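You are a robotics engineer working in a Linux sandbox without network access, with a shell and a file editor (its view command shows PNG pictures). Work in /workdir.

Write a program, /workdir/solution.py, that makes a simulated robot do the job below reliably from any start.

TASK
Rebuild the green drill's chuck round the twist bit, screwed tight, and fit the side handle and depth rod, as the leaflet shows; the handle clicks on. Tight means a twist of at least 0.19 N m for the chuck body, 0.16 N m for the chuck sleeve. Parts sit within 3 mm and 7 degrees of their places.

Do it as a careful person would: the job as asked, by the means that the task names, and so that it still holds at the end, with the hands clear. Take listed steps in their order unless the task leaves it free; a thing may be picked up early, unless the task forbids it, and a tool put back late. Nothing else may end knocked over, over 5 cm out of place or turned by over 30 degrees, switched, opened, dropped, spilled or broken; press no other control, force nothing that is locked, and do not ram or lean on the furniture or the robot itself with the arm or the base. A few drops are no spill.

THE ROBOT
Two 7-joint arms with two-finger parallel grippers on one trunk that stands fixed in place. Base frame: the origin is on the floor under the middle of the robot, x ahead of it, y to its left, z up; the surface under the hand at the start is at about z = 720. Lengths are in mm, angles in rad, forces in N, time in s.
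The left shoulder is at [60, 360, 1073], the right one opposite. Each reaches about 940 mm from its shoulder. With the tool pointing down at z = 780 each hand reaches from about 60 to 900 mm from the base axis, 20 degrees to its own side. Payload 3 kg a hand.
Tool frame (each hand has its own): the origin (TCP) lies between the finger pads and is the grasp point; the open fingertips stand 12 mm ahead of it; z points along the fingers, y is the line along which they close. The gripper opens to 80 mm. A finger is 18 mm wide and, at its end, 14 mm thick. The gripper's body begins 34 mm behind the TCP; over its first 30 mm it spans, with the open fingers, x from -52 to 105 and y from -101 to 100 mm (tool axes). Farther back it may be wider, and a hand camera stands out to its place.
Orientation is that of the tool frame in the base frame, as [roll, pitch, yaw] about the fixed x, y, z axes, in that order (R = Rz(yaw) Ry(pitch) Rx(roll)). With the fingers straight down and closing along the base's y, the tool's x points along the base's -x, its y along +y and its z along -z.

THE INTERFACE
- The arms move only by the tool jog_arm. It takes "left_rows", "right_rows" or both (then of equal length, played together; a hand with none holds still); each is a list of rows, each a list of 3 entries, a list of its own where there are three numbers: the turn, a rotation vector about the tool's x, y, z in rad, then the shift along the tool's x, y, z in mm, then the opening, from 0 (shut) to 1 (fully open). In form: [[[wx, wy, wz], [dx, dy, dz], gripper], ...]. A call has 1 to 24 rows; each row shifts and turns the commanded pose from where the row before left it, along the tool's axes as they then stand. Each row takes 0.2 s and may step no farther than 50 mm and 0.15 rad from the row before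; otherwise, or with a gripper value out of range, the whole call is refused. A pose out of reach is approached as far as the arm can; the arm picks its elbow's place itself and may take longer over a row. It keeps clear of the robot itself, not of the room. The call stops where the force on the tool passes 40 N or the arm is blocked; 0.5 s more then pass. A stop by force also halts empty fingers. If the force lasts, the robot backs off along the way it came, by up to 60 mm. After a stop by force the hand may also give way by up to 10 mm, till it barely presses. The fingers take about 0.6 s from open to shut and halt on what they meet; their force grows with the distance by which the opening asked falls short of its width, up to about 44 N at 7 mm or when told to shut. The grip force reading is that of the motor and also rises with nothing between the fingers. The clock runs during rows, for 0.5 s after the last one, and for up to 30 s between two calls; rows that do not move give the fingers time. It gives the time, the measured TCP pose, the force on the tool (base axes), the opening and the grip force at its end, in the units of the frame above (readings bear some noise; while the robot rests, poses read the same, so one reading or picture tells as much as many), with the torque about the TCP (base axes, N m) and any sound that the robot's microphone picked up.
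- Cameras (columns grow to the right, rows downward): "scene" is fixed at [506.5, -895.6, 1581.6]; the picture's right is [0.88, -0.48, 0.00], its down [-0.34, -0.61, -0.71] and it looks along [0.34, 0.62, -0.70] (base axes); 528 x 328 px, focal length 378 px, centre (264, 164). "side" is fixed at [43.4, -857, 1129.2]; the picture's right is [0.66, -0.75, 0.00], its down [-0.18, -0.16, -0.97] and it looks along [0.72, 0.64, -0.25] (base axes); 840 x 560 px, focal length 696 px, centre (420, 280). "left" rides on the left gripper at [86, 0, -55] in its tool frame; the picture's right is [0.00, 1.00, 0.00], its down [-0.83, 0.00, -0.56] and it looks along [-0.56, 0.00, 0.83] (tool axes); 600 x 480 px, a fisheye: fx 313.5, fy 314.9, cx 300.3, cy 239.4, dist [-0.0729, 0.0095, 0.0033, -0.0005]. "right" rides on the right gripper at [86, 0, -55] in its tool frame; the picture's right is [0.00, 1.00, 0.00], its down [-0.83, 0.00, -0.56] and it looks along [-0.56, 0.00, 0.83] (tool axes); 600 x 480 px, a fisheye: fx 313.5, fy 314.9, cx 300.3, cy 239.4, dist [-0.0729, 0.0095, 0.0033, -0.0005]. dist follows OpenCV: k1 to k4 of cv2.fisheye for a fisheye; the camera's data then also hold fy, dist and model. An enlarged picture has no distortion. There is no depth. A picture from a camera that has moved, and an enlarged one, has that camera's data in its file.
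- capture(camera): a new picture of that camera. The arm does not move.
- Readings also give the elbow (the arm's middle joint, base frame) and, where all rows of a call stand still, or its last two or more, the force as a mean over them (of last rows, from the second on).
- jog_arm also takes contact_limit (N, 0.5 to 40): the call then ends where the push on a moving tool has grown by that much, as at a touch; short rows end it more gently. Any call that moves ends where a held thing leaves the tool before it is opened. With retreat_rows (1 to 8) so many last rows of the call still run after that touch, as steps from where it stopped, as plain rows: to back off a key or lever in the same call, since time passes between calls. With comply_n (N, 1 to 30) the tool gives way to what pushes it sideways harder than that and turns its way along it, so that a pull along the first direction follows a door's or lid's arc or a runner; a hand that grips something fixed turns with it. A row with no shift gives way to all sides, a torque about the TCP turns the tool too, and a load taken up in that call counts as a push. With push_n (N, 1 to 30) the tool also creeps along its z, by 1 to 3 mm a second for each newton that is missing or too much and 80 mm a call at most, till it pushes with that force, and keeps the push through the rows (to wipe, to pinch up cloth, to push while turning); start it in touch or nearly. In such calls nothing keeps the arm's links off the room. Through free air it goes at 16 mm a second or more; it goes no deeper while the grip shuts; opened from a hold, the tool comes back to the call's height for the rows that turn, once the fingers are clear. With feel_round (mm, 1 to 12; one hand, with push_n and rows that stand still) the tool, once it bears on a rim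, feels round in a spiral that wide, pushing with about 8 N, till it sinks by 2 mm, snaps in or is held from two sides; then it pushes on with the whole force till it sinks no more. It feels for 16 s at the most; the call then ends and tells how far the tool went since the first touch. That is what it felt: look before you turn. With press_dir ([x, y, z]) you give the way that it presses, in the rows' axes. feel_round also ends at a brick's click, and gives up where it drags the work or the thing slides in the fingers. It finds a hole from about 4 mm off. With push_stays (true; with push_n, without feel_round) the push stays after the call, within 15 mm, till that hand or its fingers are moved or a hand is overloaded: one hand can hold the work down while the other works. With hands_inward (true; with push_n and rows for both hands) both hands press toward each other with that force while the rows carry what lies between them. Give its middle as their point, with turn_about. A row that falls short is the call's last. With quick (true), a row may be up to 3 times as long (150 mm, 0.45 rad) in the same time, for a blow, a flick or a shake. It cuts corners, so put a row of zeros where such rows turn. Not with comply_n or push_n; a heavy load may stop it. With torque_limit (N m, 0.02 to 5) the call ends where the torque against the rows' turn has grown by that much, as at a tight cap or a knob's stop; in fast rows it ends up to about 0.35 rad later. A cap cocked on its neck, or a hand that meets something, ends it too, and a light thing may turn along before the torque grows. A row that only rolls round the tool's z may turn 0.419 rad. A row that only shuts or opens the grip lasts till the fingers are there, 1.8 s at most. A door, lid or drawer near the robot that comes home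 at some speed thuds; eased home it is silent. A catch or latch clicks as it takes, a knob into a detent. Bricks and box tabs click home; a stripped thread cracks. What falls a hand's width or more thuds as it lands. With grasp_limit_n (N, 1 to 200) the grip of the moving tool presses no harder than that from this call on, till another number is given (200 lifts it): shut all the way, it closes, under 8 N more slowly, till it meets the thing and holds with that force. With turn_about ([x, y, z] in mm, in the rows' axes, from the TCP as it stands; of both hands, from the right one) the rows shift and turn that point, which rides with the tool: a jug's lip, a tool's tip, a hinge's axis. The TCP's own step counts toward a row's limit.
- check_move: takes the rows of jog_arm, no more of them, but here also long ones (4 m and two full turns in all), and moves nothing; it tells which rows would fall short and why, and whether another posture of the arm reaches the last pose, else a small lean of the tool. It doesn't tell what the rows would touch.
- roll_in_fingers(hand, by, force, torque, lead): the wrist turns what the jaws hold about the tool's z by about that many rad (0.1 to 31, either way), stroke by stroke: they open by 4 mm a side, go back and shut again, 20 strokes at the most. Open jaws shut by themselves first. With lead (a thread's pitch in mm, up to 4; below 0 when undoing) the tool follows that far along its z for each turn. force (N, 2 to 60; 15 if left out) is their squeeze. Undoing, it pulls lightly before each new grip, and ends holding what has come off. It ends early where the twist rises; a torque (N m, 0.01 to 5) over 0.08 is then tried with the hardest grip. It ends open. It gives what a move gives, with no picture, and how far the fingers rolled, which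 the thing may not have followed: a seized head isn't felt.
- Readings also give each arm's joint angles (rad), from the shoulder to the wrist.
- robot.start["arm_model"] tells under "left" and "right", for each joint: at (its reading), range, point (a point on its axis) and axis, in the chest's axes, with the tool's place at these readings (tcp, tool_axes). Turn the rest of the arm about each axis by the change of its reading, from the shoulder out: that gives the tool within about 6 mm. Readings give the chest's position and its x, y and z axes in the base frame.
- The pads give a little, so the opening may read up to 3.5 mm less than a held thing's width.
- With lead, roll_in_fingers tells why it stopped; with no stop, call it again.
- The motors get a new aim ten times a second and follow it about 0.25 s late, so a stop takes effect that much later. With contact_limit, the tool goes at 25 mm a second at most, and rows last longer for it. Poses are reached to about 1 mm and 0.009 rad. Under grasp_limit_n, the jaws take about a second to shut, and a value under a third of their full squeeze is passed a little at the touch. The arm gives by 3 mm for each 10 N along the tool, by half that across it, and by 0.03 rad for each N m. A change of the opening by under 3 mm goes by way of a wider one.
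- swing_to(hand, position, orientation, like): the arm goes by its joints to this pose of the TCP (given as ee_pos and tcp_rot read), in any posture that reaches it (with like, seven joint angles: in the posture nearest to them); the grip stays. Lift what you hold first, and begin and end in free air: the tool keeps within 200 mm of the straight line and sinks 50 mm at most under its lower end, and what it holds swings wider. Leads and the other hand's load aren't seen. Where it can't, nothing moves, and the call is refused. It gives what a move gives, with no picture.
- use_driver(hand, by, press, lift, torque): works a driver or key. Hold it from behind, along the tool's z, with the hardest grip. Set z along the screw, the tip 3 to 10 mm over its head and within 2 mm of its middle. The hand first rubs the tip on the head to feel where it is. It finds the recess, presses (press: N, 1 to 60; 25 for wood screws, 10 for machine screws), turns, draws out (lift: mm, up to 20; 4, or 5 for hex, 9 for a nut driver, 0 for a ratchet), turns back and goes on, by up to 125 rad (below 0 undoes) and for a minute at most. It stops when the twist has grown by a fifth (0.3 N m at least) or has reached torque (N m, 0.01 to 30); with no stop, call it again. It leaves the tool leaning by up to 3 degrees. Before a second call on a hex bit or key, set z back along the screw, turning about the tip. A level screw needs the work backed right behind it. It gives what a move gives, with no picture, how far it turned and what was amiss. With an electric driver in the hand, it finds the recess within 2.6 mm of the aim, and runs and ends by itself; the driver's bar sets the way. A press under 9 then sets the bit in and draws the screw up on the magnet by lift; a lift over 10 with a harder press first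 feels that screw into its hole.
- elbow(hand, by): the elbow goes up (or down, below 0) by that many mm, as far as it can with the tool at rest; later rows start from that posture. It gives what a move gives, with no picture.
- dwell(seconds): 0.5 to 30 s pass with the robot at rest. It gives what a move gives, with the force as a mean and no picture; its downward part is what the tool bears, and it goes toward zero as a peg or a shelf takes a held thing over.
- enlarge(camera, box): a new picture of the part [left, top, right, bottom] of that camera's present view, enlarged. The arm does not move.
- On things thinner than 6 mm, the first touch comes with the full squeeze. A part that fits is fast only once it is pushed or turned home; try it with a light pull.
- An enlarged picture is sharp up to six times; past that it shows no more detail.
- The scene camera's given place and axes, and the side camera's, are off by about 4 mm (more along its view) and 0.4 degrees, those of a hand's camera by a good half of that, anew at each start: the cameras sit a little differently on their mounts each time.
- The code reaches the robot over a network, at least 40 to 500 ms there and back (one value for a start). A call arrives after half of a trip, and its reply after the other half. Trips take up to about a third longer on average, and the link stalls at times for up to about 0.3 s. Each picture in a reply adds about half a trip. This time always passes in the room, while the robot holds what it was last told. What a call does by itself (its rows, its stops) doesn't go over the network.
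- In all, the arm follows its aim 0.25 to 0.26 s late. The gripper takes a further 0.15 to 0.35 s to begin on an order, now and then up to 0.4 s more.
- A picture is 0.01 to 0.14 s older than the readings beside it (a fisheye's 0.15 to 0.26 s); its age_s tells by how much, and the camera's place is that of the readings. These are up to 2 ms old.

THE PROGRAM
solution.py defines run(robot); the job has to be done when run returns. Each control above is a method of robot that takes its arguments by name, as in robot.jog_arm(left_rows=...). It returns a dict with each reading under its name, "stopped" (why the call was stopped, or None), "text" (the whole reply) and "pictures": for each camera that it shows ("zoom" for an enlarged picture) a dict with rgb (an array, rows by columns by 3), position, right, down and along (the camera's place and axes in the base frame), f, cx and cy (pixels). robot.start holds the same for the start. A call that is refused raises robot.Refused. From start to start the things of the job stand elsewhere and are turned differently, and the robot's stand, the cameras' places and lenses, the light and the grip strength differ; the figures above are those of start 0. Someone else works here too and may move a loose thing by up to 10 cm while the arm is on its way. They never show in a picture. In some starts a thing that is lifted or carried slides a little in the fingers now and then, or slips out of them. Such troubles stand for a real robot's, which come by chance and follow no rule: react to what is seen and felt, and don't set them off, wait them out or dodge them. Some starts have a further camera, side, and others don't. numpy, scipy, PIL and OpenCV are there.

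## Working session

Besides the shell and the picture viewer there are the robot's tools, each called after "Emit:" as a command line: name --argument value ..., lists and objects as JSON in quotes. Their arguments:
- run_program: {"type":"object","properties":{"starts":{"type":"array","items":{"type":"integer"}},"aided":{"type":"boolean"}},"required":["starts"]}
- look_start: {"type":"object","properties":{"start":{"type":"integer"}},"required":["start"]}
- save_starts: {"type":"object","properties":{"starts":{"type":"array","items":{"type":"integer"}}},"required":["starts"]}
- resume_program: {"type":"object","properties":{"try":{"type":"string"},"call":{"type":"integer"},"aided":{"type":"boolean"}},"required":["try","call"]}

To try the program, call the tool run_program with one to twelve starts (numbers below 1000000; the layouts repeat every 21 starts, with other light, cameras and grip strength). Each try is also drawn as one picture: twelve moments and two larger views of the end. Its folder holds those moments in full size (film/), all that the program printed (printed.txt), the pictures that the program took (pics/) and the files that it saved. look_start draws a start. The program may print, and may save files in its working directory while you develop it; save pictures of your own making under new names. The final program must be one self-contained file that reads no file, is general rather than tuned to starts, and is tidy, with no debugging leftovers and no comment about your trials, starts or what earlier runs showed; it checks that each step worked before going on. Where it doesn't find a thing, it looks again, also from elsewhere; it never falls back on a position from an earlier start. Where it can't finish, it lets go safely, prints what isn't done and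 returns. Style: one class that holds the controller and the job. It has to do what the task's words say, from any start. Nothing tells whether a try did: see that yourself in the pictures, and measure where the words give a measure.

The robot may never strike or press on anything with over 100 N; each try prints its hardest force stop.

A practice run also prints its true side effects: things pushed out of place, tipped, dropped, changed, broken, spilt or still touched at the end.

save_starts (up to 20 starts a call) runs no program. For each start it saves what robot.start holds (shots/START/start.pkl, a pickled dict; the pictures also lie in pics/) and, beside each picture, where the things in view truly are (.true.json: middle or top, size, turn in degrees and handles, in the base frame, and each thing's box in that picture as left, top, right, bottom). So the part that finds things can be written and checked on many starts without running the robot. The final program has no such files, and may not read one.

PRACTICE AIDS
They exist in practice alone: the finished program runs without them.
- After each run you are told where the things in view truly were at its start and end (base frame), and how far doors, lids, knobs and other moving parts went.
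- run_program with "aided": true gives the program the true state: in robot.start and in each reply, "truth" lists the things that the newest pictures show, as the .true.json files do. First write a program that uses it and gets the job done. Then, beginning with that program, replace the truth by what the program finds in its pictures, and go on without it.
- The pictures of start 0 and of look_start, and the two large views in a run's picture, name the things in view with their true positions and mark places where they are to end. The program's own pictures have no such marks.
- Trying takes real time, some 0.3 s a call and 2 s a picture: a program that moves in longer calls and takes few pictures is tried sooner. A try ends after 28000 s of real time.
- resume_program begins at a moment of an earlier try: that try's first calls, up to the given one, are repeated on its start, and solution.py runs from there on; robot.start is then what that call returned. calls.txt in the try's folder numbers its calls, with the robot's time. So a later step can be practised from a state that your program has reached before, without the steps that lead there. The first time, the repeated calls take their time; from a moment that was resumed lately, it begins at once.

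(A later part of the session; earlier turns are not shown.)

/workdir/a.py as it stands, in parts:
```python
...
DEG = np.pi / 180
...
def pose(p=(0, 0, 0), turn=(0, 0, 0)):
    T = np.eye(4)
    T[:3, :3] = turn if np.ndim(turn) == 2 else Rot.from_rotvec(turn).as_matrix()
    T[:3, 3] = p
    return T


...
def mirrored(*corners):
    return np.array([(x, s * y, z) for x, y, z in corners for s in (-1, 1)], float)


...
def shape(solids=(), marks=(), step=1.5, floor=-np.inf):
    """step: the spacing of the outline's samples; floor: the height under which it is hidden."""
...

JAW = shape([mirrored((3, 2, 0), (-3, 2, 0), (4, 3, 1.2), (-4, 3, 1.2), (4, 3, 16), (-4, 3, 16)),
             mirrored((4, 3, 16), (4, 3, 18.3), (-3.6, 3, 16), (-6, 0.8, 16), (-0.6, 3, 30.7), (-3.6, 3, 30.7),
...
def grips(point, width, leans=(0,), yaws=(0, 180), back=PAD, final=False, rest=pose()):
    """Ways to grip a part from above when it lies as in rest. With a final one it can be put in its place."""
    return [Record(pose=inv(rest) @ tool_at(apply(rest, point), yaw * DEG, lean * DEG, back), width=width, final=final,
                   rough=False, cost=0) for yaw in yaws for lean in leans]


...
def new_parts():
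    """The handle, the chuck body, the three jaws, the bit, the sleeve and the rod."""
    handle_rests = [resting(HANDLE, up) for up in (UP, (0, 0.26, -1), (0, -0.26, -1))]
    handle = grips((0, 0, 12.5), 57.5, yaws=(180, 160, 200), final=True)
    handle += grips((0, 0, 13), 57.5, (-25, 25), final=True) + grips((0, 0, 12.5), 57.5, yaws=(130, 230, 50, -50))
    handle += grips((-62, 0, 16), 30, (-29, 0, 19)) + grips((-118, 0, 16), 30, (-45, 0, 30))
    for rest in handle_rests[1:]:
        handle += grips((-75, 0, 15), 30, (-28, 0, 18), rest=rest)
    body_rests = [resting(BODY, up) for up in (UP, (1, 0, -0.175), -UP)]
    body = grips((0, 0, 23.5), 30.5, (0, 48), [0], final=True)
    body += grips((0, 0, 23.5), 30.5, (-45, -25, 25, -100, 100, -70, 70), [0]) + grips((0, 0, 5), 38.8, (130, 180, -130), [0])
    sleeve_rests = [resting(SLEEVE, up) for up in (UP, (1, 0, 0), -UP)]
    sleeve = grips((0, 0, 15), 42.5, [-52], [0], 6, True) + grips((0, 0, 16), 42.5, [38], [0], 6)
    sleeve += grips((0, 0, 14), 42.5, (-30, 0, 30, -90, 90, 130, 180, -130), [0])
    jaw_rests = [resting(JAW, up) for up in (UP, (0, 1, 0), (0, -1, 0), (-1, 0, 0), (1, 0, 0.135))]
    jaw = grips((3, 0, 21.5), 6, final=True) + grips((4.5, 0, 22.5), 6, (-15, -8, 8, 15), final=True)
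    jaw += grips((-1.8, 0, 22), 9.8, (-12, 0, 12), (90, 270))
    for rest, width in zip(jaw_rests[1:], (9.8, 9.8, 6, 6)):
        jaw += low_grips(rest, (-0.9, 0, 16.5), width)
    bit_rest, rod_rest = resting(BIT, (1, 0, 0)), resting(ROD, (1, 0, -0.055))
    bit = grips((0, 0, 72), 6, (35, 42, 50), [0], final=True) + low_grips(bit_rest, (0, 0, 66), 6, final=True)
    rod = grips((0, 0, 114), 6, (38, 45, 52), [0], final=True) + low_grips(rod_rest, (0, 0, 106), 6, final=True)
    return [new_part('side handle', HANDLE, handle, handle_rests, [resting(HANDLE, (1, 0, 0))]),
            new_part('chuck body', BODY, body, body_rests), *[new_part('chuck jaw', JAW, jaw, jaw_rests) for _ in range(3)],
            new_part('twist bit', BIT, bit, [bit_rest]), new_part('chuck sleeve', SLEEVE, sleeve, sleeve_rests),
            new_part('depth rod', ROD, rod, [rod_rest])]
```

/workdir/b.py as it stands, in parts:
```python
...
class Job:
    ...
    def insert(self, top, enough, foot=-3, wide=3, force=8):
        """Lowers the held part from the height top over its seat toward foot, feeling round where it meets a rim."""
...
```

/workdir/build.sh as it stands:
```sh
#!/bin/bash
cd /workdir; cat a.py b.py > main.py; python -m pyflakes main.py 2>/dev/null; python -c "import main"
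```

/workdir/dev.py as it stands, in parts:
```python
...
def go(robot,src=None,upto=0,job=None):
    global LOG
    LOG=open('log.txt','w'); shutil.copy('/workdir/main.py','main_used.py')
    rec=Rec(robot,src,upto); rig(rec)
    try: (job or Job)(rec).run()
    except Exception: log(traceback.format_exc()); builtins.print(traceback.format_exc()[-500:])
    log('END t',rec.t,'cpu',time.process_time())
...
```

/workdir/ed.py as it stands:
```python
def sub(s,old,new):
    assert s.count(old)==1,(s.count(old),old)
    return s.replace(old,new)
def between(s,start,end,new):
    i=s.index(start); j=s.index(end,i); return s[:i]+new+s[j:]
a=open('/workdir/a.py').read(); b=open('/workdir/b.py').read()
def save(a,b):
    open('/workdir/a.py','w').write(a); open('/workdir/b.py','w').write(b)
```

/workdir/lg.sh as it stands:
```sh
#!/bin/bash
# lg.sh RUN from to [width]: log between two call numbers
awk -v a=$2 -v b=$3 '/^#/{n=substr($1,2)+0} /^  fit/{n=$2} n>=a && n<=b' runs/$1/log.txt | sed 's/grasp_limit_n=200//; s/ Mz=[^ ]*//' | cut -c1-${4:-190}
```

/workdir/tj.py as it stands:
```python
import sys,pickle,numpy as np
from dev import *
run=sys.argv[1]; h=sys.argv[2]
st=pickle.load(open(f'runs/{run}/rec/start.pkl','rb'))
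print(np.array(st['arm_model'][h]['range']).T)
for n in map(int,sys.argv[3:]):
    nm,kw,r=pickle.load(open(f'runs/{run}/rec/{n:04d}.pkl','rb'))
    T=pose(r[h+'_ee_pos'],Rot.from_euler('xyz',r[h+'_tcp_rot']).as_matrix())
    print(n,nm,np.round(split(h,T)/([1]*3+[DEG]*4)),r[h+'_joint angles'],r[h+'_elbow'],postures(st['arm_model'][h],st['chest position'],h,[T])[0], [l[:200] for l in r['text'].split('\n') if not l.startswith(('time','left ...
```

```bash
cd /workdir; cat j1.py; python j1.py 2>&1 | grep -E ">(8|9)[0-9]" | cut -c1-170; python j1.py | wc -l; ./lg.sh 037_start99 185 203 170 | grep -v "settle"
```

```text
# jaw set-downs: grip, tilt in hand, outcome
from dev import *
import re
for r in sorted(glob.glob('runs/02[2-9]*')+glob.glob('runs/0[3-9]*')):
    try: L=open(r+'/log.txt').read().split('\n')
    except Exception: continue
    plan=None; out=[]
    for i,l in enumerate(L):
        if l.startswith('  plan'): plan=l.split()
        if 'grip<take' in l: gz=re.search(r'p=\[\S+ \S+ (\S+)\]',l)[1]; w=re.search(r' w=(\S+)',l)[1]
        if 'grip<let_go' in l and 'set_down' in L[i-1] and plan and plan[2]=='jaw':
            n=int(l.split()[0][1:]); h=plan[3]; t=[]
            try:
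              for k in (n-1,n+1):
                d=pickle.load(open(f'{r}/rec/{k:04d}.pkl','rb'))[2]
                c=[x for x in d['truth'] if 'jaw' in x['name']]; x=min(c,key=lambda x:np.linalg.norm(np.subtract(x['centre'],d[h+'_ee_pos'])))
                t.append(x['tilt'] if np.linalg.norm(np.subtract(x['centre'],d[h+'_ee_pos']))<80 else None)
            except Exception: continue
            out.append(f"g{plan[5]} z{gz} w{w} {t[0]}>{t[1]}")
    if out: print(r[5:],' | '.join(out))
025_start51 g47 z735.0 w5.3 1>0 | g21 z735.3 w8.7 90>90 | g16 z734.8 w9.1 1>0 | g14 z769.6 w8.9 0>0
026_start45 g3 z771.2 w5.4 0>0 | g16 z740.4 w9.0 1>0 | g12 z769.6 w9.1 2>0 | g16 z734.7 w9.1 1>0 | g12 z768.9 w9.3 2>0 | g26 z732.3 w8.9 90>90 | g24 z734.6 w9.0 2>0
028_start60 g3 z771.1 w5.2 0>0 | g12 z769.5 w8.9 4>83 | g42 z732.5 w5.4 83>83 | g40 z734.8 w5.2 1>0 | g48 z732.4 w31.0 82>83 | g40 z734.5 w5.3 1>0 | g42 z732.2 w5.3 83>83
028_start63 g0 z770.7 w5.6 0>0 | g12 z770.6 w8.7 8>83 | g46 z732.5 w5.6 83>83 | g40 z734.5 w5.5 2>0 | g12 z770.1 w8.8 5>83 | g42 z732.5 w5.2 83>83 | g40 z734.7 w5.4 1>0
028_start71 g48 z735.8 w6.9 90>90 | g31 z735.1 w8.9 90>90 | g24 z734.7 w8.8 2>0 | g12 z768.9 w9.2 2>0 | g16 z734.6 w8.8 1>0
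028_start74 g34 z732.5 w5.3 90>90 | g32 z734.6 w4.9 0>0 | g12 z768.9 w8.6 2>0 | g12 z770.5 w8.5 3>0
034_start64 g0 z769.5 w5.7 1>0 | g14 z745.4 w8.8 2>0 | g14 z770.0 w8.8 3>0 | g8 z746.0 w5.4 4>0 | g12 z769.4 w9.0 8>83 | g46 z732.3 w5.5 83>83 | g40 z734.4 w5.6 1>0
034_start68 g0 z768.9 w5.4 0>0 | g12 z769.0 w8.9 2>0 | g8 z745.3 w5.3 2>0 | g12 z769.1 w9.2 5>83 | g42 z732.4 w5.5 83>83 | g30 z732.5 w8.7 89>90 | g24 z734.6 w8.6 4>0
034_start69 g11 z768.6 w8.9 2>0 | g8 z745.1 w5.4 1>0 | g12 z769.1 w8.8 2>0 | g48 z735.1 w5.5 95>90 | g38 z732.6 w5.5 90>90 | g32 z734.7 w5.2 0>0 | g12 z770.0 w9.2 2>0
034_start77 g3 z771.0 w5.7 0>0 | g12 z769.1 w8.8 6>83 | g42 z732.4 w5.7 83>83 | g40 z734.8 w5.5 0>0 | g12 z769.6 w8.9 5>83 | g40 z734.6 w5.5 2>0
035_start80 g14 z770.4 w8.9 2>0 | g12 z771.4 w8.9 5>83 | g46 z732.3 w5.5 84>83 | g40 z734.5 w5.5 1>0
036_start87 g11 z771.3 w8.9 3>0 | g12 z770.3 w9.0 5>83 | g42 z732.5 w5.6 83>83 | g40 z734.6 w5.2 1>0 | g12 z770.0 w8.7 3>0
036_start88 g48 z732.3 w8.4 91>90 | g12 z770.1 w9.3 2>0 | g0 z770.0 w5.6 0>0
036_start89 g0 z770.2 w5.5 0>0 | g12 z770.2 w8.9 5>90 | g18 z732.5 w8.8 90>90 | g16 z734.8 w9.0 1>0 | g12 z770.6 w8.8 4>83 | g42 z732.5 w5.9 83>83 | g40 z734.6 w5.6 1>0
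036_start92 g14 z769.9 w8.8 5>83 | g47 z735.1 w5.3 1>0
036_start94 g0 z768.3 w5.8 0>0 | g12 z769.3 w8.9 7>83 | g42 z732.3 w5.6 83>83 | g40 z734.5 w5.7 1>0 | g12 z769.3 w9.4 2>0
037_start99 g0 z769.8 w5.7 0>0 | g12 z770.9 w8.9 4>83 | g42 z732.3 w5.3 84>83 | g40 z734.8 w5.4 0>0 | g16 z734.8 w8.7 1>0
59
#185 t=313.6 grip<let_go  right=1  p=[790.8 -22.6 990.6] F=[0.2 0.3 1.0] w=15.6  
#186 t=315.0 lift<let_go  right=4 p=[790.2 -22.8 1010.6] F=[0.4 0.6 -0.2] w=15.6  
  fit 188 sits JAW [787.61 -24.99 962.  ] yaw29.3 tilt0.1 share=0.67 err[-0.3 -0.5 -0. ] true yaw31.0 tilt0 z[962.0, 994.0]
  plan chuck jaw left grip 12 at [775. 232. 770.  -0. -12.   0.  -0.] to [601.  -5. 746. -12.   0.   0. -90.] False 0.57 1.77 cpu2.7
#189 t=323.0 travel<park  right=17 p=[481.3 -379.6 1036.9] F=[-0.2 0.5 -0.2] w=15.6 cpu2.8 
#190 t=326.7 travel<take  left=15 p=[775.2 231.8 784.4] F=[-0.1 -0.6 -0.8] w=31.7  
#191 t=327.9 take<fetch  left=3 cl=5 p=[774.9 231.5 770.8] F=[0.3 -0.1 -0.3] w=31.7  
#192 t=329.0 grip<take  left=1  p=[774.9 231.2 770.9] F=[-0.8 -1.5 1.3] w=8.9  
#193 t=330.8 fetch<fit_jaw  left=6 p=[774.8 231.7 793.3] F=[0.2 0.0 0.2] w=8.8  
#194 t=336.6 travel<carry  left=24 p=[606.2 16.1 794.9] F=[-0.1 -0.4 -0.4] w=8.8  
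#195 t=337.9 travel<carry  left=4 p=[601.4 -5.1 790.6] F=[0.1 -0.2 0.2] w=8.8  
#196 t=340.1 set_down<fetch  left=8 cl=4 p=[600.8 -4.8 752.2] F=[0.7 0.2 -0.1] w=8.8  
#197 t=342.6 set_down<fetch  left=15 cl=2 p=[602.0 -5.3 746.6] F=[0.0 -0.9 -0.9] w=8.6  stopped in row 9: CONTACT
#198 t=343.7 grip<let_go  left=1  p=[601.9 -5.4 746.6] F=[-0.3 0.0 -0.6] w=31.7  
#199 t=345.1 lift<let_go  left=4 p=[600.7 -4.4 778.6] F=[0.0 -0.3 -0.9] w=31.7  
  plan chuck jaw right grip 8 at [595.  -6. 746.  -0.  -8.   0.  -0.] to [767. -23. 988.  -4.  -7.   0. -28.] True 0.43 0.80 cpu0.6
#200 t=350.6 travel<park  left=21 p=[481.5 380.3 1032.7] F=[0.6 0.2 0.1] w=31.7  
#201 t=354.5 travel<take  right=16 p=[594.9 -6.2 778.8] F=[0.0 -0.4 0.1] w=28.9  
  fit 203 take JAW [596.04  -4.8  720.  ] yaw178.3 tilt0.0 share=0.42 err[-25.    0.2  11. ] true yaw-180.0 tilt83 z[718.0, 732.0]
>>> 203 Trouble: the chuck jaw is not where it was.
```

```bash
cd /workdir; python - <<'E'
from ed import *
a=sub(a,"jaw += grips((-1.8, 0, 22), 9.8, (-12, 0, 12), (90, 270))","jaw += grips((-1.5, 0, 22), 9.8, (-12, 0, 12), (90, 270), rest=pose(turn=(0, JAW_TILT, 0)))")
a=sub(a,"JAW = shape([mirrored((3, 2, 0)","JAW_TILT = 2.3 * DEG        # how a jaw's taper tips it when it is gripped by its front and back\nJAW = shape([mirrored((3, 2, 0)")
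save(a,b)
E
./build.sh; python q1.py jaw "(0,1,13)" 1; cat e2.py
```

```text
0 jaw  l12(0.61,1.79) r8(0.43,0.80) rows 81 spare0.49  4s
1 jaw  l12(0.61,1.81) l8(0.43,0.81) rows 80 spare0.38  4s
13 jaw  l14(0.71,1.80) r4(0.48,0.86) rows 93 spare0.57  4s
# dev: the real job with induced drops
from dev import *
import dev, os
class Droppy(Job):
    p={'twist bit':1,'depth rod':1}; other=.25; most=1
    def __init__(s,r):
        super().__init__(r); s.t_drop=None; s.rng=np.random.default_rng(); s.count={}
    def take(s,part,*a):
        super().take(part,*a); n=s.count.get(id(part),0)
        s.t_drop=s.state['time']+s.rng.uniform(1.0,11) if s.rng.random()<s.p.get(part.name,s.other) and n<s.most else None
    def call(s,control,**kw):
        h=s.held
        if h and s.t_drop and 'push_n' not in kw and 'grasp_limit_n' not in kw:
            key=h.hand+'_rows'; left=s.t_drop-s.state['time']; rows=kw.get(key)
            if left<0 or rows and left<.2*len(rows):
                w=min(1,(h.grip.width+6)/80); k=max(0,int(left/.2))
                if not rows: kw={key:[[[0]*3,[0]*3,w]]*2}
                else:
                    rows=rows+[[[0]*3,[0]*3,0]]*4; kw={**kw,key:(rows[:k]+[[r[0],r[1],w] for r in rows[k:k+4]])[:24]}
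                s.t_drop=None; s.held=None; s.opening[h.hand]=80*w; s.count[id(h.part)]=s.count.get(id(h.part),0)+1
                super().call('jog_arm',**kw); P=s.tool(h.hand)@h.hold
                dev.log('DROP',h.part.name,fmt(P),'last_leg',h.last_leg)
                s.lose(h.part,P,'slipped (induced)')
        return super().call(control,**kw)
    def truth(s,part):
        nm=part.name.split()[1]
        return [(t['centre'],t['yaw'],t['tilt'],t['foot_top_z']) for t in getattr(s.robot,'last_truth',[]) if nm in t['name']]
    def locate(s,part):
        t0=s.state['time']; s.call('capture',camera='scene'); dev.log('TRUTH',part.name,'heard',s.heard,'last',part.last_seen,s.truth(part))
        super().locate(part)
        dev.log('FOUND',part.name,apply(part.pose,part.form.middle),'up',part.pose[2,:3],'axis',part.pose[:3,2],s.truth(part),'t%.0f'%(s.state['time']-t0))
class Edgy(Droppy):
    """dropped thin parts are first pushed against the plate"""
    p={'twist bit':1,'chuck jaw':.6,'depth rod':.5}; other=0
    def __init__(s,r):
        super().__init__(r); s.pushed=set(); s.force=None
    def take(s,part,way,end,last):
        super().take(part,way,end,last)
        if not last: s.t_drop=None
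        elif s.t_drop: s.t_drop=s.state['time']+s.rng.uniform(4.5,7.5)
    def way_out(s,part):
        sh,s.force=s.force,None
        sh=super().way_out(part) if sh is None else sh
        dev.log('WAYOUT',sh); return sh
    def plan(s,part,goal):
        if id(part) not in s.pushed and s.count.get(id(part)) and abs(part.pose[2,2])<.5 and part.pose[2,3]<735:
            s.pushed.add(id(part)); X=apply(part.pose,part.skin); c=X.mean(0); y=np.clip(c[1],s.drill[1,3]-120,s.drill[1,3]+25)
            s.force=np.array([(717-c[0]) if part.long else 721-X[:,0].max(),y-c[1],0]); return None
        return super().plan(part,goal)
```

```bash
cd /workdir; cat solution.py; grep -n "JAW_TILT\|surroundings" main.py | cut -c1-150; ls runs | tail -3
```

```text
import sys; sys.path.insert(0,'/workdir')
import dev
def run(robot): dev.go(robot)
235:JAW_TILT = 2.3 * DEG        # how a jaw's taper tips it when it is gripped by its front and back
740:    jaw += grips((-1.5, 0, 22), 9.8, (-12, 0, 12), (90, 270), rest=pose(turn=(0, JAW_TILT, 0)))
856:    def surroundings(self, hand):
915:        ends, points = [self.tool(hand), goal], self.surroundings(hand)
1015:        rooms, spare = self.clearance(hand, poses, 80, self.surroundings(hand))
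1338:        rooms = self.clearance(held.hand, poses, held.grip.width, self.surroundings(held.hand))[0]
037_start97
037_start98
037_start99
```

```bash
cd /workdir; cat > solution.py <<'E'
import sys; sys.path.insert(0,'/workdir')
import dev, e2
def run(robot): dev.go(robot, job=e2.Droppy)
E
df -h /workdir | tail -1
```

```text
/dev/vda        252G  6.6G   75G   9% /
```

Emit:
run_program --starts '[105,106,107,108,110,111,112,113]' --aided true

```text
start 105: the program ran to its end; ended at 1276 s after 675 calls; force stops 0; side effects: none; picture: runs/038_start105/film.png
truly, at the start (base frame, mm): chuck jaw middle [775.0, 181.0, 761.0], turned -90.0 degrees; chuck jaw middle [775.0, 131.0, 761.0], turned -90.0 degrees; chuck jaw middle [775.0, 81.0, 761.0], turned -90.0 degrees; lacing twist bit middle [825.0, 130.0, 772.0], turned -90.0 degrees; depth rod middle [825.0, 70.0, 787.0], turned -90.0 degrees; side handle middle [673.0, -37.0, 735.0], turned -134.0 degrees; chuck body middle [820.0, -442.0, 736.0], turned 166.0 degrees; chuck sleeve middle [703.0, -510.0, 738.0], turned -21.0 degrees
truly, at the end (base frame, mm): chuck jaw middle [786.0, -124.0, 978.0], turned 47.0 degrees; chuck jaw middle [772.0, -128.0, 978.0], turned 166.0 degrees; chuck jaw middle [782.0, -137.0, 978.0], turned -73.0 degrees; lacing twist bit middle [780.0, -129.0, 1009.0], turned 0.0 degrees; depth rod middle [779.0, -170.0, 969.0], turned 19.0 degrees; side handle middle [781.0, -85.0, 933.0], turned -91.0 degrees; chuck body middle [780.0, -130.0, 961.0], turned 166.0 degrees; chuck sleeve middle [780.0, -130.0, 973.0], turned -168.0 degrees
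#142 t=236.1 Trouble: the chuck jaw slipped (induced).
#180 t=308.9 Trouble: the chuck jaw slipped (induced).
#223 t=401.7 Trouble: the chuck jaw slipped out of the fingers.
#294 t=550.5 Trouble: the twist bit slipped (induced).
#337 t=630.6 Trouble: the twist bit slipped out of the fingers.
#363 t=682.9 Trouble: the twist bit had to be moved into the open.
#425 t=797.9 Trouble: the chuck sleeve slipped out of the fingers.
#448 t=832.1 Trouble: the chuck sleeve slipped out of the fingers.
#469 t=871.8 Trouble: the chuck sleeve slipped (induced).
#596 t=1127.8 Trouble: the depth rod slipped (induced).
#626 t=1186.3 Trouble: the depth rod had to be moved into the open.
#675 t=1275.5 The chuck is rebuilt and tight; the side handle and the depth rod are on.

start 106: the program ran to its end; ended at 1065 s after 539 calls; force stops 0; side effects: none; picture: runs/038_start106/film.png
truly, at the start (base frame, mm): chuck jaw middle [775.0, 281.0, 761.0], turned -90.0 degrees; chuck jaw middle [775.0, 231.0, 761.0], turned -90.0 degrees; chuck jaw middle [775.0, 181.0, 761.0], turned -90.0 degrees; lacing twist bit middle [825.0, 230.0, 772.0], turned -90.0 degrees; depth rod middle [825.0, 170.0, 787.0], turned -90.0 degrees; side handle middle [691.0, 372.0, 735.0], turned 16.0 degrees; chuck body middle [725.0, -301.0, 736.0], turned 74.0 degrees; chuck sleeve middle [637.0, -168.0, 738.0], turned -172.0 degrees; spare burr middle [825.0, 290.0, 756.0], turned -90.0 degrees
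truly, at the end (base frame, mm): chuck jaw middle [784.0, -22.0, 978.0], turned 63.0 degrees; chuck jaw middle [772.0, -30.0, 978.0], turned -176.0 degrees; chuck jaw middle [784.0, -37.0, 978.0], turned -56.0 degrees; lacing twist bit middle [780.0, -31.0, 1009.0], turned 142.0 degrees; depth rod middle [780.0, -70.0, 969.0], turned 58.0 degrees; side handle middle [780.0, 15.0, 933.0], turned -90.0 degrees; chuck body middle [780.0, -30.0, 961.0], turned 64.0 degrees; chuck sleeve middle [780.0, -30.0, 973.0], turned 62.0 degrees
#143 t=259.7 Trouble: the chuck jaw slipped (induced).
#276 t=532.9 Trouble: the twist bit slipped (induced).
#330 t=640.3 Trouble: the chuck sleeve slipped (induced).
#469 t=937.0 Trouble: the depth rod slipped (induced).
#493 t=978.7 Trouble: the depth rod had to be moved into the open.
#539 t=1064.8 The chuck is rebuilt and tight; the side handle and the depth rod are on.

start 107: the program ran to its end; ended at 1290 s after 693 calls; force stops 0; side effects: dr rod is still touched; picture: runs/038_start107/film.png
truly, at the start (base frame, mm): chuck jaw middle [775.0, 181.0, 761.0], turned -90.0 degrees; chuck jaw middle [775.0, 131.0, 761.0], turned -90.0 degrees; chuck jaw middle [775.0, 81.0, 761.0], turned -90.0 degrees; lacing twist bit middle [825.0, 130.0, 772.0], turned -90.0 degrees; depth rod middle [825.0, 70.0, 787.0], turned -90.0 degrees; side handle middle [656.0, -32.0, 735.0], turned -60.0 degrees; chuck body middle [663.0, -268.0, 736.0], turned 67.0 degrees; chuck sleeve middle [787.0, -377.0, 738.0], turned -50.0 degrees
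truly, at the end (base frame, mm): chuck jaw middle [783.0, -122.0, 978.0], turned 65.0 degrees; chuck jaw middle [772.0, -131.0, 978.0], turned -173.0 degrees; chuck jaw middle [785.0, -136.0, 978.0], turned -50.0 degrees; lacing twist bit middle [780.0, -130.0, 1009.0], turned 40.0 degrees; depth rod middle [478.0, -59.0, 1135.0], turned -52.0 degrees; side handle middle [779.0, -85.0, 933.0], turned -89.0 degrees; chuck body middle [780.0, -130.0, 961.0], turned 67.0 degrees; chuck sleeve middle [780.0, -130.0, 973.0], turned -32.0 degrees
#54 t=74.3 Trouble: the side handle slipped out of the fingers.
#79 t=115.8 Trouble: the side handle slipped out of the fingers.
#110 t=167.2 Trouble: the side handle slipped (induced).
#284 t=498.8 Trouble: the chuck jaw slipped (induced).
#350 t=637.3 Trouble: the chuck jaw does not come between the fingers.
#409 t=757.4 Trouble: the chuck jaw slipped (induced).
#478 t=891.6 Trouble: the twist bit slipped (induced).
#654 t=1224.6 Trouble: the depth rod slipped (induced).
#671 t=1266.2 Trouble: the left hand fell short of its aim.
#672 t=1270.3 Trouble: it found no way there; nothing moved.
#673 t=1272.3 Trouble: it found no way there; nothing moved.
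#674 t=1274.0 Trouble: it found no way there; nothing moved.
#675 t=1275.6 Trouble: it found no way there; nothing moved.
#676 t=1277.2 Trouble: it found no way there; nothing moved.
#678 t=1280.1 Trouble: the left hand fell short of its aim.
#679 t=1284.3 Trouble: it found no way there; nothing moved.
#680 t=1285.6 Trouble: it found no way there; nothing moved.
#681 t=1286.8 Trouble: it found no way there; nothing moved.
#682 t=1288.1 Trouble: it found no way there; nothing moved.
#683 t=1289.3 Trouble: it found no way there; nothing moved.
#683 t=1289.3 Not fitted: depth rod; it found no way there; nothing moved.

start 108: the program ran to its end; ended at 1836 s after 836 calls; force stops 0; side effects: none; picture: runs/038_start108/film.png
truly, at the start (base frame, mm): chuck jaw middle [775.0, 181.0, 761.0], turned -90.0 degrees; chuck jaw middle [775.0, 131.0, 761.0], turned -90.0 degrees; chuck jaw middle [775.0, 81.0, 761.0], turned -90.0 degrees; lacing twist bit middle [825.0, 130.0, 772.0], turned -90.0 degrees; depth rod middle [825.0, 70.0, 787.0], turned -90.0 degrees; side handle middle [669.0, 131.0, 735.0], turned 122.0 degrees; chuck body middle [656.0, -159.0, 736.0], turned -32.0 degrees; chuck sleeve middle [650.0, -300.0, 738.0], turned -43.0 degrees
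truly, at the end (base frame, mm): chuck jaw middle [780.0, -122.0, 978.0], turned 91.0 degrees; chuck jaw middle [773.0, -134.0, 978.0], turned -149.0 degrees; chuck jaw middle [787.0, -134.0, 978.0], turned -29.0 degrees; lacing twist bit middle [780.0, -130.0, 1009.0], turned 56.0 degrees; depth rod middle [781.0, -170.0, 969.0], turned -42.0 degrees; side handle middle [778.0, -85.0, 933.0], turned -88.0 degrees; chuck body middle [780.0, -130.0, 961.0], turned -29.0 degrees; chuck sleeve middle [780.0, -130.0, 974.0], turned -26.0 degrees
#33 t=0 Trouble: the side handle is not where it was.
#152 t=314.0 Trouble: the chuck jaw slipped out of the fingers.
#176 t=361.3 Trouble: the chuck jaw slipped out of the fingers.
#214 t=468.9 Trouble: the chuck jaw slipped (induced).
#242 t=532.6 Trouble: the chuck jaw slipped out of the fingers.
#268 t=592.3 Trouble: the chuck jaw slipped out of the fingers.
#348 t=777.2 Trouble: the chuck jaw slipped out of the fingers.
#415 t=931.5 Trouble: the chuck jaw slipped (induced).
#497 t=1109.8 Trouble: the twist bit slipped (induced).
#538 t=1206.2 Trouble: the twist bit slipped out of the fingers.
#559 t=1243.5 Trouble: the twist bit slipped out of the fingers.
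#608 t=1348.2 Trouble: the chuck sleeve slipped (induced).
#757 t=1662.6 Trouble: the depth rod slipped (induced).
#787 t=1728.4 Trouble: the depth rod had to be moved into the open.
#836 t=1835.5 The chuck is rebuilt and tight; the side handle and the depth rod are on.

start 110: the program ran to its end; ended at 1160 s after 527 calls; force stops 0; side effects: none; picture: runs/038_start110/film.png
truly, at the start (base frame, mm): chuck jaw middle [775.0, 181.0, 761.0], turned -90.0 degrees; chuck jaw middle [775.0, 131.0, 761.0], turned -90.0 degrees; chuck jaw middle [775.0, 81.0, 761.0], turned -90.0 degrees; lacing twist bit middle [825.0, 130.0, 772.0], turned -90.0 degrees; depth rod middle [825.0, 70.0, 787.0], turned -90.0 degrees; side handle middle [696.0, 10.0, 735.0], turned 3.0 degrees; chuck body middle [698.0, -118.0, 736.0], turned -122.0 degrees; chuck sleeve middle [705.0, -438.0, 738.0], turned 64.0 degrees; spare burr middle [825.0, 190.0, 756.0], turned -90.0 degrees
truly, at the end (base frame, mm): chuck jaw middle [788.0, -129.0, 978.0], turned 9.0 degrees; chuck jaw middle [775.0, -124.0, 978.0], turned 128.0 degrees; chuck jaw middle [777.0, -138.0, 978.0], turned -111.0 degrees; lacing twist bit middle [780.0, -130.0, 1009.0], turned 32.0 degrees; depth rod middle [780.0, -170.0, 969.0], turned 102.0 degrees; side handle middle [780.0, -85.0, 933.0], turned -90.0 degrees; chuck body middle [780.0, -130.0, 961.0], turned -111.0 degrees; chuck sleeve middle [780.0, -130.0, 973.0], turned -107.0 degrees
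#186 t=398.9 Trouble: the chuck jaw slipped (induced).
#261 t=562.7 Trouble: the twist bit slipped (induced).
#427 t=952.7 Trouble: the depth rod slipped (induced).
#453 t=1001.7 Trouble: the depth rod had to be moved into the open.
#477 t=1051.7 Trouble: the depth rod slipped out of the fingers.
#527 t=1160.1 The chuck is rebuilt and tight; the side handle and the depth rod are on.

start 111: the program ran to its end; ended at 1440 s after 741 calls; force stops 0; side effects: none; picture: runs/038_start111/film.png
truly, at the start (base frame, mm): chuck jaw middle [775.0, 181.0, 761.0], turned -90.0 degrees; chuck jaw middle [775.0, 131.0, 761.0], turned -90.0 degrees; chuck jaw middle [775.0, 81.0, 761.0], turned -90.0 degrees; lacing twist bit middle [825.0, 130.0, 772.0], turned -90.0 degrees; depth rod middle [825.0, 70.0, 787.0], turned -90.0 degrees; side handle middle [666.0, 61.0, 735.0], turned 60.0 degrees; chuck body middle [847.0, -344.0, 736.0], turned -97.0 degrees; chuck sleeve middle [634.0, -140.0, 738.0], turned -134.0 degrees; spare burr middle [825.0, 190.0, 756.0], turned -90.0 degrees
truly, at the end (base frame, mm): chuck jaw middle [788.0, -131.0, 978.0], turned -6.0 degrees; chuck jaw middle [777.0, -122.0, 978.0], turned 114.0 degrees; chuck jaw middle [775.0, -136.0, 978.0], turned -126.0 degrees; lacing twist bit middle [780.0, -130.0, 1009.0], turned 98.0 degrees; depth rod middle [779.0, -170.0, 969.0], turned -144.0 degrees; side handle middle [781.0, -85.0, 933.0], turned -91.0 degrees; chuck body middle [780.0, -130.0, 961.0], turned -6.0 degrees; chuck sleeve middle [780.0, -130.0, 973.0], turned -131.0 degrees
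#146 t=263.9 Trouble: the chuck jaw slipped (induced).
#233 t=434.8 Trouble: the twist bit slipped (induced).
#255 t=481.1 Trouble: the twist bit slipped out of the fingers.
#276 t=515.0 Trouble: the twist bit slipped out of the fingers.
#298 t=575.2 Trouble: the twist bit had to be drawn into the open.
#323 t=627.6 Trouble: the twist bit slipped out of the fingers.
#345 t=670.5 Trouble: the twist bit slipped out of the fingers.
#367 t=712.8 Trouble: the twist bit does not come between the fingers.
#393 t=759.4 Trouble: the twist bit slipped out of the fingers.
#416 t=802.5 Trouble: the twist bit slipped out of the fingers.
#438 t=851.1 Trouble: the twist bit does not come between the fingers.
#467 t=905.9 Trouble: the twist bit had to be moved into the open.
#664 t=1307.2 Trouble: the depth rod slipped (induced).
#693 t=1354.0 Trouble: the depth rod had to be moved into the open.
#741 t=1440.4 The chuck is rebuilt and tight; the side handle and the depth rod are on.

start 112: the program ran to its end; ended at 985 s after 489 calls; force stops 0; side effects: none; picture: runs/038_start112/film.png
truly, at the start (base frame, mm): chuck jaw middle [775.0, 281.0, 761.0], turned -90.0 degrees; chuck jaw middle [775.0, 231.0, 761.0], turned -90.0 degrees; chuck jaw middle [775.0, 181.0, 761.0], turned -90.0 degrees; lacing twist bit middle [825.0, 230.0, 772.0], turned -90.0 degrees; depth rod middle [825.0, 170.0, 787.0], turned -90.0 degrees; side handle middle [710.0, 183.0, 735.0], turned -86.0 degrees; chuck body middle [782.0, -369.0, 736.0], turned -106.0 degrees; chuck sleeve middle [666.0, -340.0, 738.0], turned 73.0 degrees
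truly, at the end (base frame, mm): chuck jaw middle [788.0, -28.0, 978.0], turned 15.0 degrees; chuck jaw middle [774.0, -24.0, 978.0], turned 134.0 degrees; chuck jaw middle [778.0, -38.0, 978.0], turned -105.0 degrees; lacing twist bit middle [780.0, -30.0, 1009.0], turned 14.0 degrees; depth rod middle [780.0, -70.0, 969.0], turned 91.0 degrees; side handle middle [780.0, 15.0, 933.0], turned -90.0 degrees; chuck body middle [780.0, -30.0, 961.0], turned -105.0 degrees; chuck sleeve middle [780.0, -30.0, 973.0], turned 48.0 degrees
#44 t=66.1 Trouble: the side handle slipped (induced).
#199 t=373.8 Trouble: the chuck jaw slipped (induced).
#274 t=534.5 Trouble: the twist bit slipped (induced).
#423 t=858.6 Trouble: the depth rod slipped (induced).
#489 t=984.9 The chuck is rebuilt and tight; the side handle and the depth rod are on.

start 113: the program ran to its end; ended at 2464 s after 1196 calls; force stops 1, the hardest at 40 N; side effects: dr rod on the floor; picture: runs/038_start113/film.png
truly, at the start (base frame, mm): chuck jaw middle [775.0, 281.0, 761.0], turned -90.0 degrees; chuck jaw middle [775.0, 231.0, 761.0], turned -90.0 degrees; chuck jaw middle [775.0, 181.0, 761.0], turned -90.0 degrees; lacing twist bit middle [825.0, 230.0, 772.0], turned -90.0 degrees; depth rod middle [825.0, 170.0, 787.0], turned -90.0 degrees; side handle middle [678.0, 208.0, 735.0], turned 63.0 degrees; chuck body middle [823.0, -383.0, 736.0], turned -3.0 degrees; chuck sleeve middle [698.0, 23.0, 738.0], turned -74.0 degrees
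truly, at the end (base frame, mm): chuck jaw middle [780.0, -22.0, 978.0], turned 91.0 degrees; chuck jaw middle [773.0, -34.0, 978.0], turned -149.0 degrees; chuck jaw middle [787.0, -34.0, 978.0], turned -28.0 degrees; lacing twist bit middle [780.0, -30.0, 1009.0], turned 171.0 degrees; depth rod middle [440.0, 64.0, 6.0], turned -25.0 degrees; side handle middle [781.0, 15.0, 933.0], turned -91.0 degrees; chuck body middle [780.0, -30.0, 961.0], turned -29.0 degrees; chuck sleeve middle [780.0, -30.0, 973.0], turned 47.0 degrees
#63 t=104.6 Trouble: the side handle slipped out of the fingers.
#110 t=200.1 Trouble: the side handle slipped (induced).
#162 t=293.3 Trouble: the chuck body slipped out of the fingers.
#266 t=500.0 Trouble: the chuck jaw slipped (induced).
#312 t=602.6 Trouble: the chuck jaw slipped (induced).
#334 t=647.2 Trouble: the chuck jaw slipped out of the fingers.
#412 t=819.2 Trouble: the twist bit slipped (induced).
#443 t=879.2 Trouble: the twist bit had to be moved into the open.
#602 t=1231.8 Trouble: the depth rod slipped (induced).
#627 t=1277.7 Trouble: the depth rod does not come between the fingers.
#659 t=1348.3 Trouble: the depth rod had to be moved into the open.
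#695 t=1425.3 Trouble: the depth rod slipped out of the fingers.
#794 t=0 Trouble: the depth rod is nowhere to be seen.
#904 t=0 Trouble: the depth rod is nowhere to be seen.
#1000 t=0 Trouble: the depth rod is nowhere to be seen.
#1099 t=0 Trouble: the depth rod is nowhere to be seen.
#1194 t=0 Trouble: the depth rod is nowhere to be seen.
#1196 t=2464.1 Not fitted: depth rod; the depth rod is nowhere to be seen.
```

```bash
cd /workdir; ./lg.sh 038_start107 648 683 230 | grep -v "refit_hold\|settle"; python tj.py 038_start107 left 669 670 671 672 673 676 678 683
```

```text
#648 t=1216.9 travel<take  left=24 p=[819.7 81.2 863.6] F=[-0.4 -0.6 0.6] w=28.0  
#649 t=1217.7 travel<take  left=1 p=[824.4 72.7 854.8] F=[0.0 -0.3 0.1] w=28.0  
#652 t=1220.4 take<fetch  left=3 cl=5 p=[822.9 72.7 840.9] F=[0.3 0.1 -0.3] w=28.0  
#653 t=1221.6 grip<take  left=1  p=[822.9 72.6 841.1] F=[-0.1 0.7 0.0] w=5.3  
#654 t=1224.6 fetch<fit_rod  left=12 p=[823.6 72.4 884.4] F=[0.3 -0.4 -0.6] w=12.5  
DROP depth rod [825.16  69.58 767.9 ] yaw-60.3 tilt0.0 last_leg True
>>> 654 Trouble: the depth rod slipped (induced).
#655 t=1225.8 grip<back_off  left=1  p=[823.7 72.5 884.2] F=[0.0 0.1 0.5] w=22.2  
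TRUTH depth rod heard  last [825.16  69.61 830.4 ] [([825.0, 71.0, 787.0], -84.0, 0, [725.0, 850.0])]
#657 t=1232.0 travel<near_views  left=24 p=[823.8 70.0 911.9] F=[0.0 -0.6 0.5] w=80.1  
#658 t=1234.4 travel<near_views  left=9 p=[824.8 70.4 874.2] F=[-0.3 -0.1 0.0] w=80.1  
#661 t=1241.8 travel<near_views  left=24 p=[826.3 70.0 1111.0] F=[0.3 -0.4 0.4] w=80.1  
#662 t=1244.5 travel<near_views  left=11 p=[824.4 71.3 874.8] F=[-0.7 0.6 0.0] w=80.1  
  fit 664 <genexpr> ROD [824.98  70.86 723.87] yaw-90.0 tilt0.1 share=0.95 err[-0.  -0.2 -0.6] true yaw-84.0 tilt0 z[725.0, 850.0]
FOUND depth rod [824.96  70.76 786.37] up [-0.  0.  1.] axis [-0. -0.  1.] [([825.0, 71.0, 787.0], -84.0, 0, [725.0, 850.0])] t20
  plan depth rod left grip 2 at [823.  73. 840. -40. -33.   0. -50.] to [ 778. -170. 1023.   10.  -51.    0.   11.] True 0.68 1.05 cpu2.1
#665 t=1252.9 travel<take  left=21 p=[824.8 72.5 854.4] F=[-0.6 0.8 0.1] w=28.2 cpu2.4 
#667 t=1254.9 take<fetch  left=3 cl=5 p=[823.0 72.0 840.6] F=[0.4 -0.4 0.1] w=28.2  
#668 t=1256.0 grip<take  left=1  p=[823.1 72.1 840.7] F=[0.3 -0.9 1.8] w=5.1  
#669 t=1258.8 fetch<fit_rod  left=11 p=[822.3 71.8 883.0] F=[-0.6 -0.7 0.6] w=5.1  
#670 t=1265.3 travel<carry  left=24 p=[652.0 -59.3 1002.3] F=[-0.4 -0.4 -0.5] w=5.1  
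#671 t=1266.2 travel<carry  left=11 p=[653.5 -70.6 1008.2] F=[0.4 0.7 -1.4] w=5.1  
>>> 671 Trouble: the left hand fell short of its aim.
#672 t=1270.3 back_off  left=12 cl=15 p=[590.4 -69.1 1067.0] F=[-0.1 -0.7 -0.5] w=5.1  
REFUSED swing_to it found no way there; nothing moved
>>> 672 Trouble: it found no way there; nothing moved.
#673 t=1272.3 back_off  left=12 cl=15 p=[569.3 -66.9 1086.3] F=[-0.3 -0.5 -0.4] w=5.1  
REFUSED swing_to it found no way there; nothing moved
>>> 673 Trouble: it found no way there; nothing moved.
#674 t=1274.0 back_off  left=12 cl=15 p=[555.5 -66.3 1097.3] F=[-0.4 0.1 0.9] w=5.1  
REFUSED swing_to it found no way there; nothing moved
>>> 674 Trouble: it found no way there; nothing moved.
#675 t=1275.6 back_off  left=12 cl=15 p=[542.4 -64.8 1110.2] F=[0.2 0.4 -0.7] w=5.1  
REFUSED swing_to it found no way there; nothing moved
>>> 675 Trouble: it found no way there; nothing moved.
#676 t=1277.2 back_off  left=12 cl=15 p=[527.9 -64.3 1122.2] F=[-0.8 -0.4 -0.7] w=5.1  
REFUSED swing_to it found no way there; nothing moved
>>> 676 Trouble: it found no way there; nothing moved.
#677 t=1279.0 travel<carry  left=24 p=[570.7 -60.8 1120.3] F=[0.2 -0.7 -0.7] w=5.1  
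#678 t=1280.1 travel<carry  left=3 p=[565.1 -58.7 1107.1] F=[1.2 0.2 -0.8] w=5.1  
>>> 678 Trouble: the left hand fell short of its aim.
#679 t=1284.3 back_off  left=12 cl=15 p=[504.2 -60.4 1165.1] F=[0.0 -0.6 -0.2] w=5.1  
REFUSED swing_to it found no way there; nothing moved
>>> 679 Trouble: it found no way there; nothing moved.
#680 t=1285.6 back_off  left=12 cl=15 p=[496.1 -59.1 1171.6] F=[-0.2 -0.3 -1.1] w=5.1  
REFUSED swing_to it found no way there; nothing moved
>>> 680 Trouble: it found no way there; nothing moved.
#681 t=1286.8 back_off  left=12 cl=15 p=[490.2 -58.0 1177.7] F=[1.2 -0.3 -0.8] w=5.1  
REFUSED swing_to it found no way there; nothing moved
>>> 681 Trouble: it found no way there; nothing moved.
#682 t=1288.1 back_off  left=12 cl=15 p=[482.4 -57.6 1182.5] F=[-0.5 -0.6 -1.0] w=5.1  
REFUSED swing_to it found no way there; nothing moved
>>> 682 Trouble: it found no way there; nothing moved.
#683 t=1289.3 back_off  left=12 cl=15 p=[476.5 -57.3 1188.5] F=[0.1 -0.2 -0.3] w=5.1  
REFUSED swing_to it found no way there; nothing moved
>>> 683 Trouble: it found no way there; nothing moved.
>>> 683 Not fitted: depth rod; it found no way there; nothing moved.
END t 1289.3 cpu 105.186888823
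[[-2.86 -1.73 -2.86  0.1  -2.86 -0.58 -3.65]
 [ 2.86  1.73  2.86  3.04  2.86  3.12  2.08]]
669 jog_arm [822.  72. 883. -40. -34.   0. -50.] [0.037, 0.932, 0.469, 1.428, 1.091, 0.173, -1.71] [355.5, 311.8, 1204.6] [0.57] ["left joints allow a turn about the tool's z of: [3.491, -3.84]"]
670 jog_arm [ 652.  -59. 1002.  -13.  -43.    0.  -18.] [0.78, 0.7, -0.014, 1.276, 2.485, -0.539, -2.215] [249.3, 172.1, 1263.0] [0.53] ["left joints allow a turn about the tool's z of: [1.571, -4.538]"]
671 jog_arm [ 654.  -71. 1008.  -11.  -44.    0.  -15.] [0.97, 0.782, -0.34, 1.143, 2.852, -0.569, -2.395] [242.0, 146.5, 1239.5] [0.58] ['left hand out of reach, approached as far as the arm can: row 1 (row 1: joint 5, 6 at its end (1 is at the shoulder); short by 5.0 mm and 0.017 rad)', "left joints allow a turn about the tool's z of: [1.396, -4.363]"]
672 jog_arm [ 590.  -69. 1067.  -11.  -45.    0.  -14.] [1.192, 0.576, -0.49, 1.381, 2.827, -0.579, -2.325] [181.6, 159.1, 1295.7] [0.74] ['left hand out of reach, approached as far as the arm can: row 10 (row 10: joint 5, 6 at its end (1 is at the shoulder); short by 10.0 mm and 0.017 rad)', "left joints allow a turn about the tool's z of: [1.396, -4.363]"]
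673 jog_arm [ 569.  -67. 1086.  -12.  -45.    0.  -14.] [1.306, 0.518, -0.592, 1.449, 2.847, -0.579, -2.325] [157.9, 163.9, 1313.7] [0.75] ['left hand out of reach, approached as far as the arm can: row 4 (row 4: joint 5, 6 at its end (1 is at the shoulder); short by 11.0 mm and 0.017 rad)', "left joints allow a turn about the tool's z of: [1.396, -4.363]"]
676 jog_arm [ 528.  -64. 1122.  -14.  -46.    0.  -15.] [1.539, 0.407, -0.768, 1.576, 2.815, -0.578, -2.279] [121.6, 182.6, 1339.7] [0.66] ['left hand out of reach, approached as far as the arm can: row 3 (row 3: joint 5, 6 at its end (1 is at the shoulder); short by 10.0 mm and 0.017 rad)', "left joints allow a turn about the tool's z of: [1.396, -4.363]"]
678 jog_arm [ 565.  -59. 1107.  -17.  -47.    0.  -18.] [1.333, 0.4, -0.581, 1.578, 2.728, -0.478, -2.292] [146.7, 188.5, 1339.9] [0.69] ["left joints allow a turn about the tool's z of: [1.745, -4.363]"]
683 jog_arm [ 476.  -57. 1188.  -19.  -49.    0.  -19.] [2.068, 0.293, -1.246, 1.695, 2.817, -0.579, -2.323] [74.1, 221.1, 1366.3] [0.69] ['left hand out of reach, approached as far as the arm can: row 2 (row 2: joint 5, 6 at its end (1 is at the shoulder); short by 10.0 mm and 0.017 rad)', "left joints allow a turn about the tool's z of: [1.396, -4.363]"]
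```

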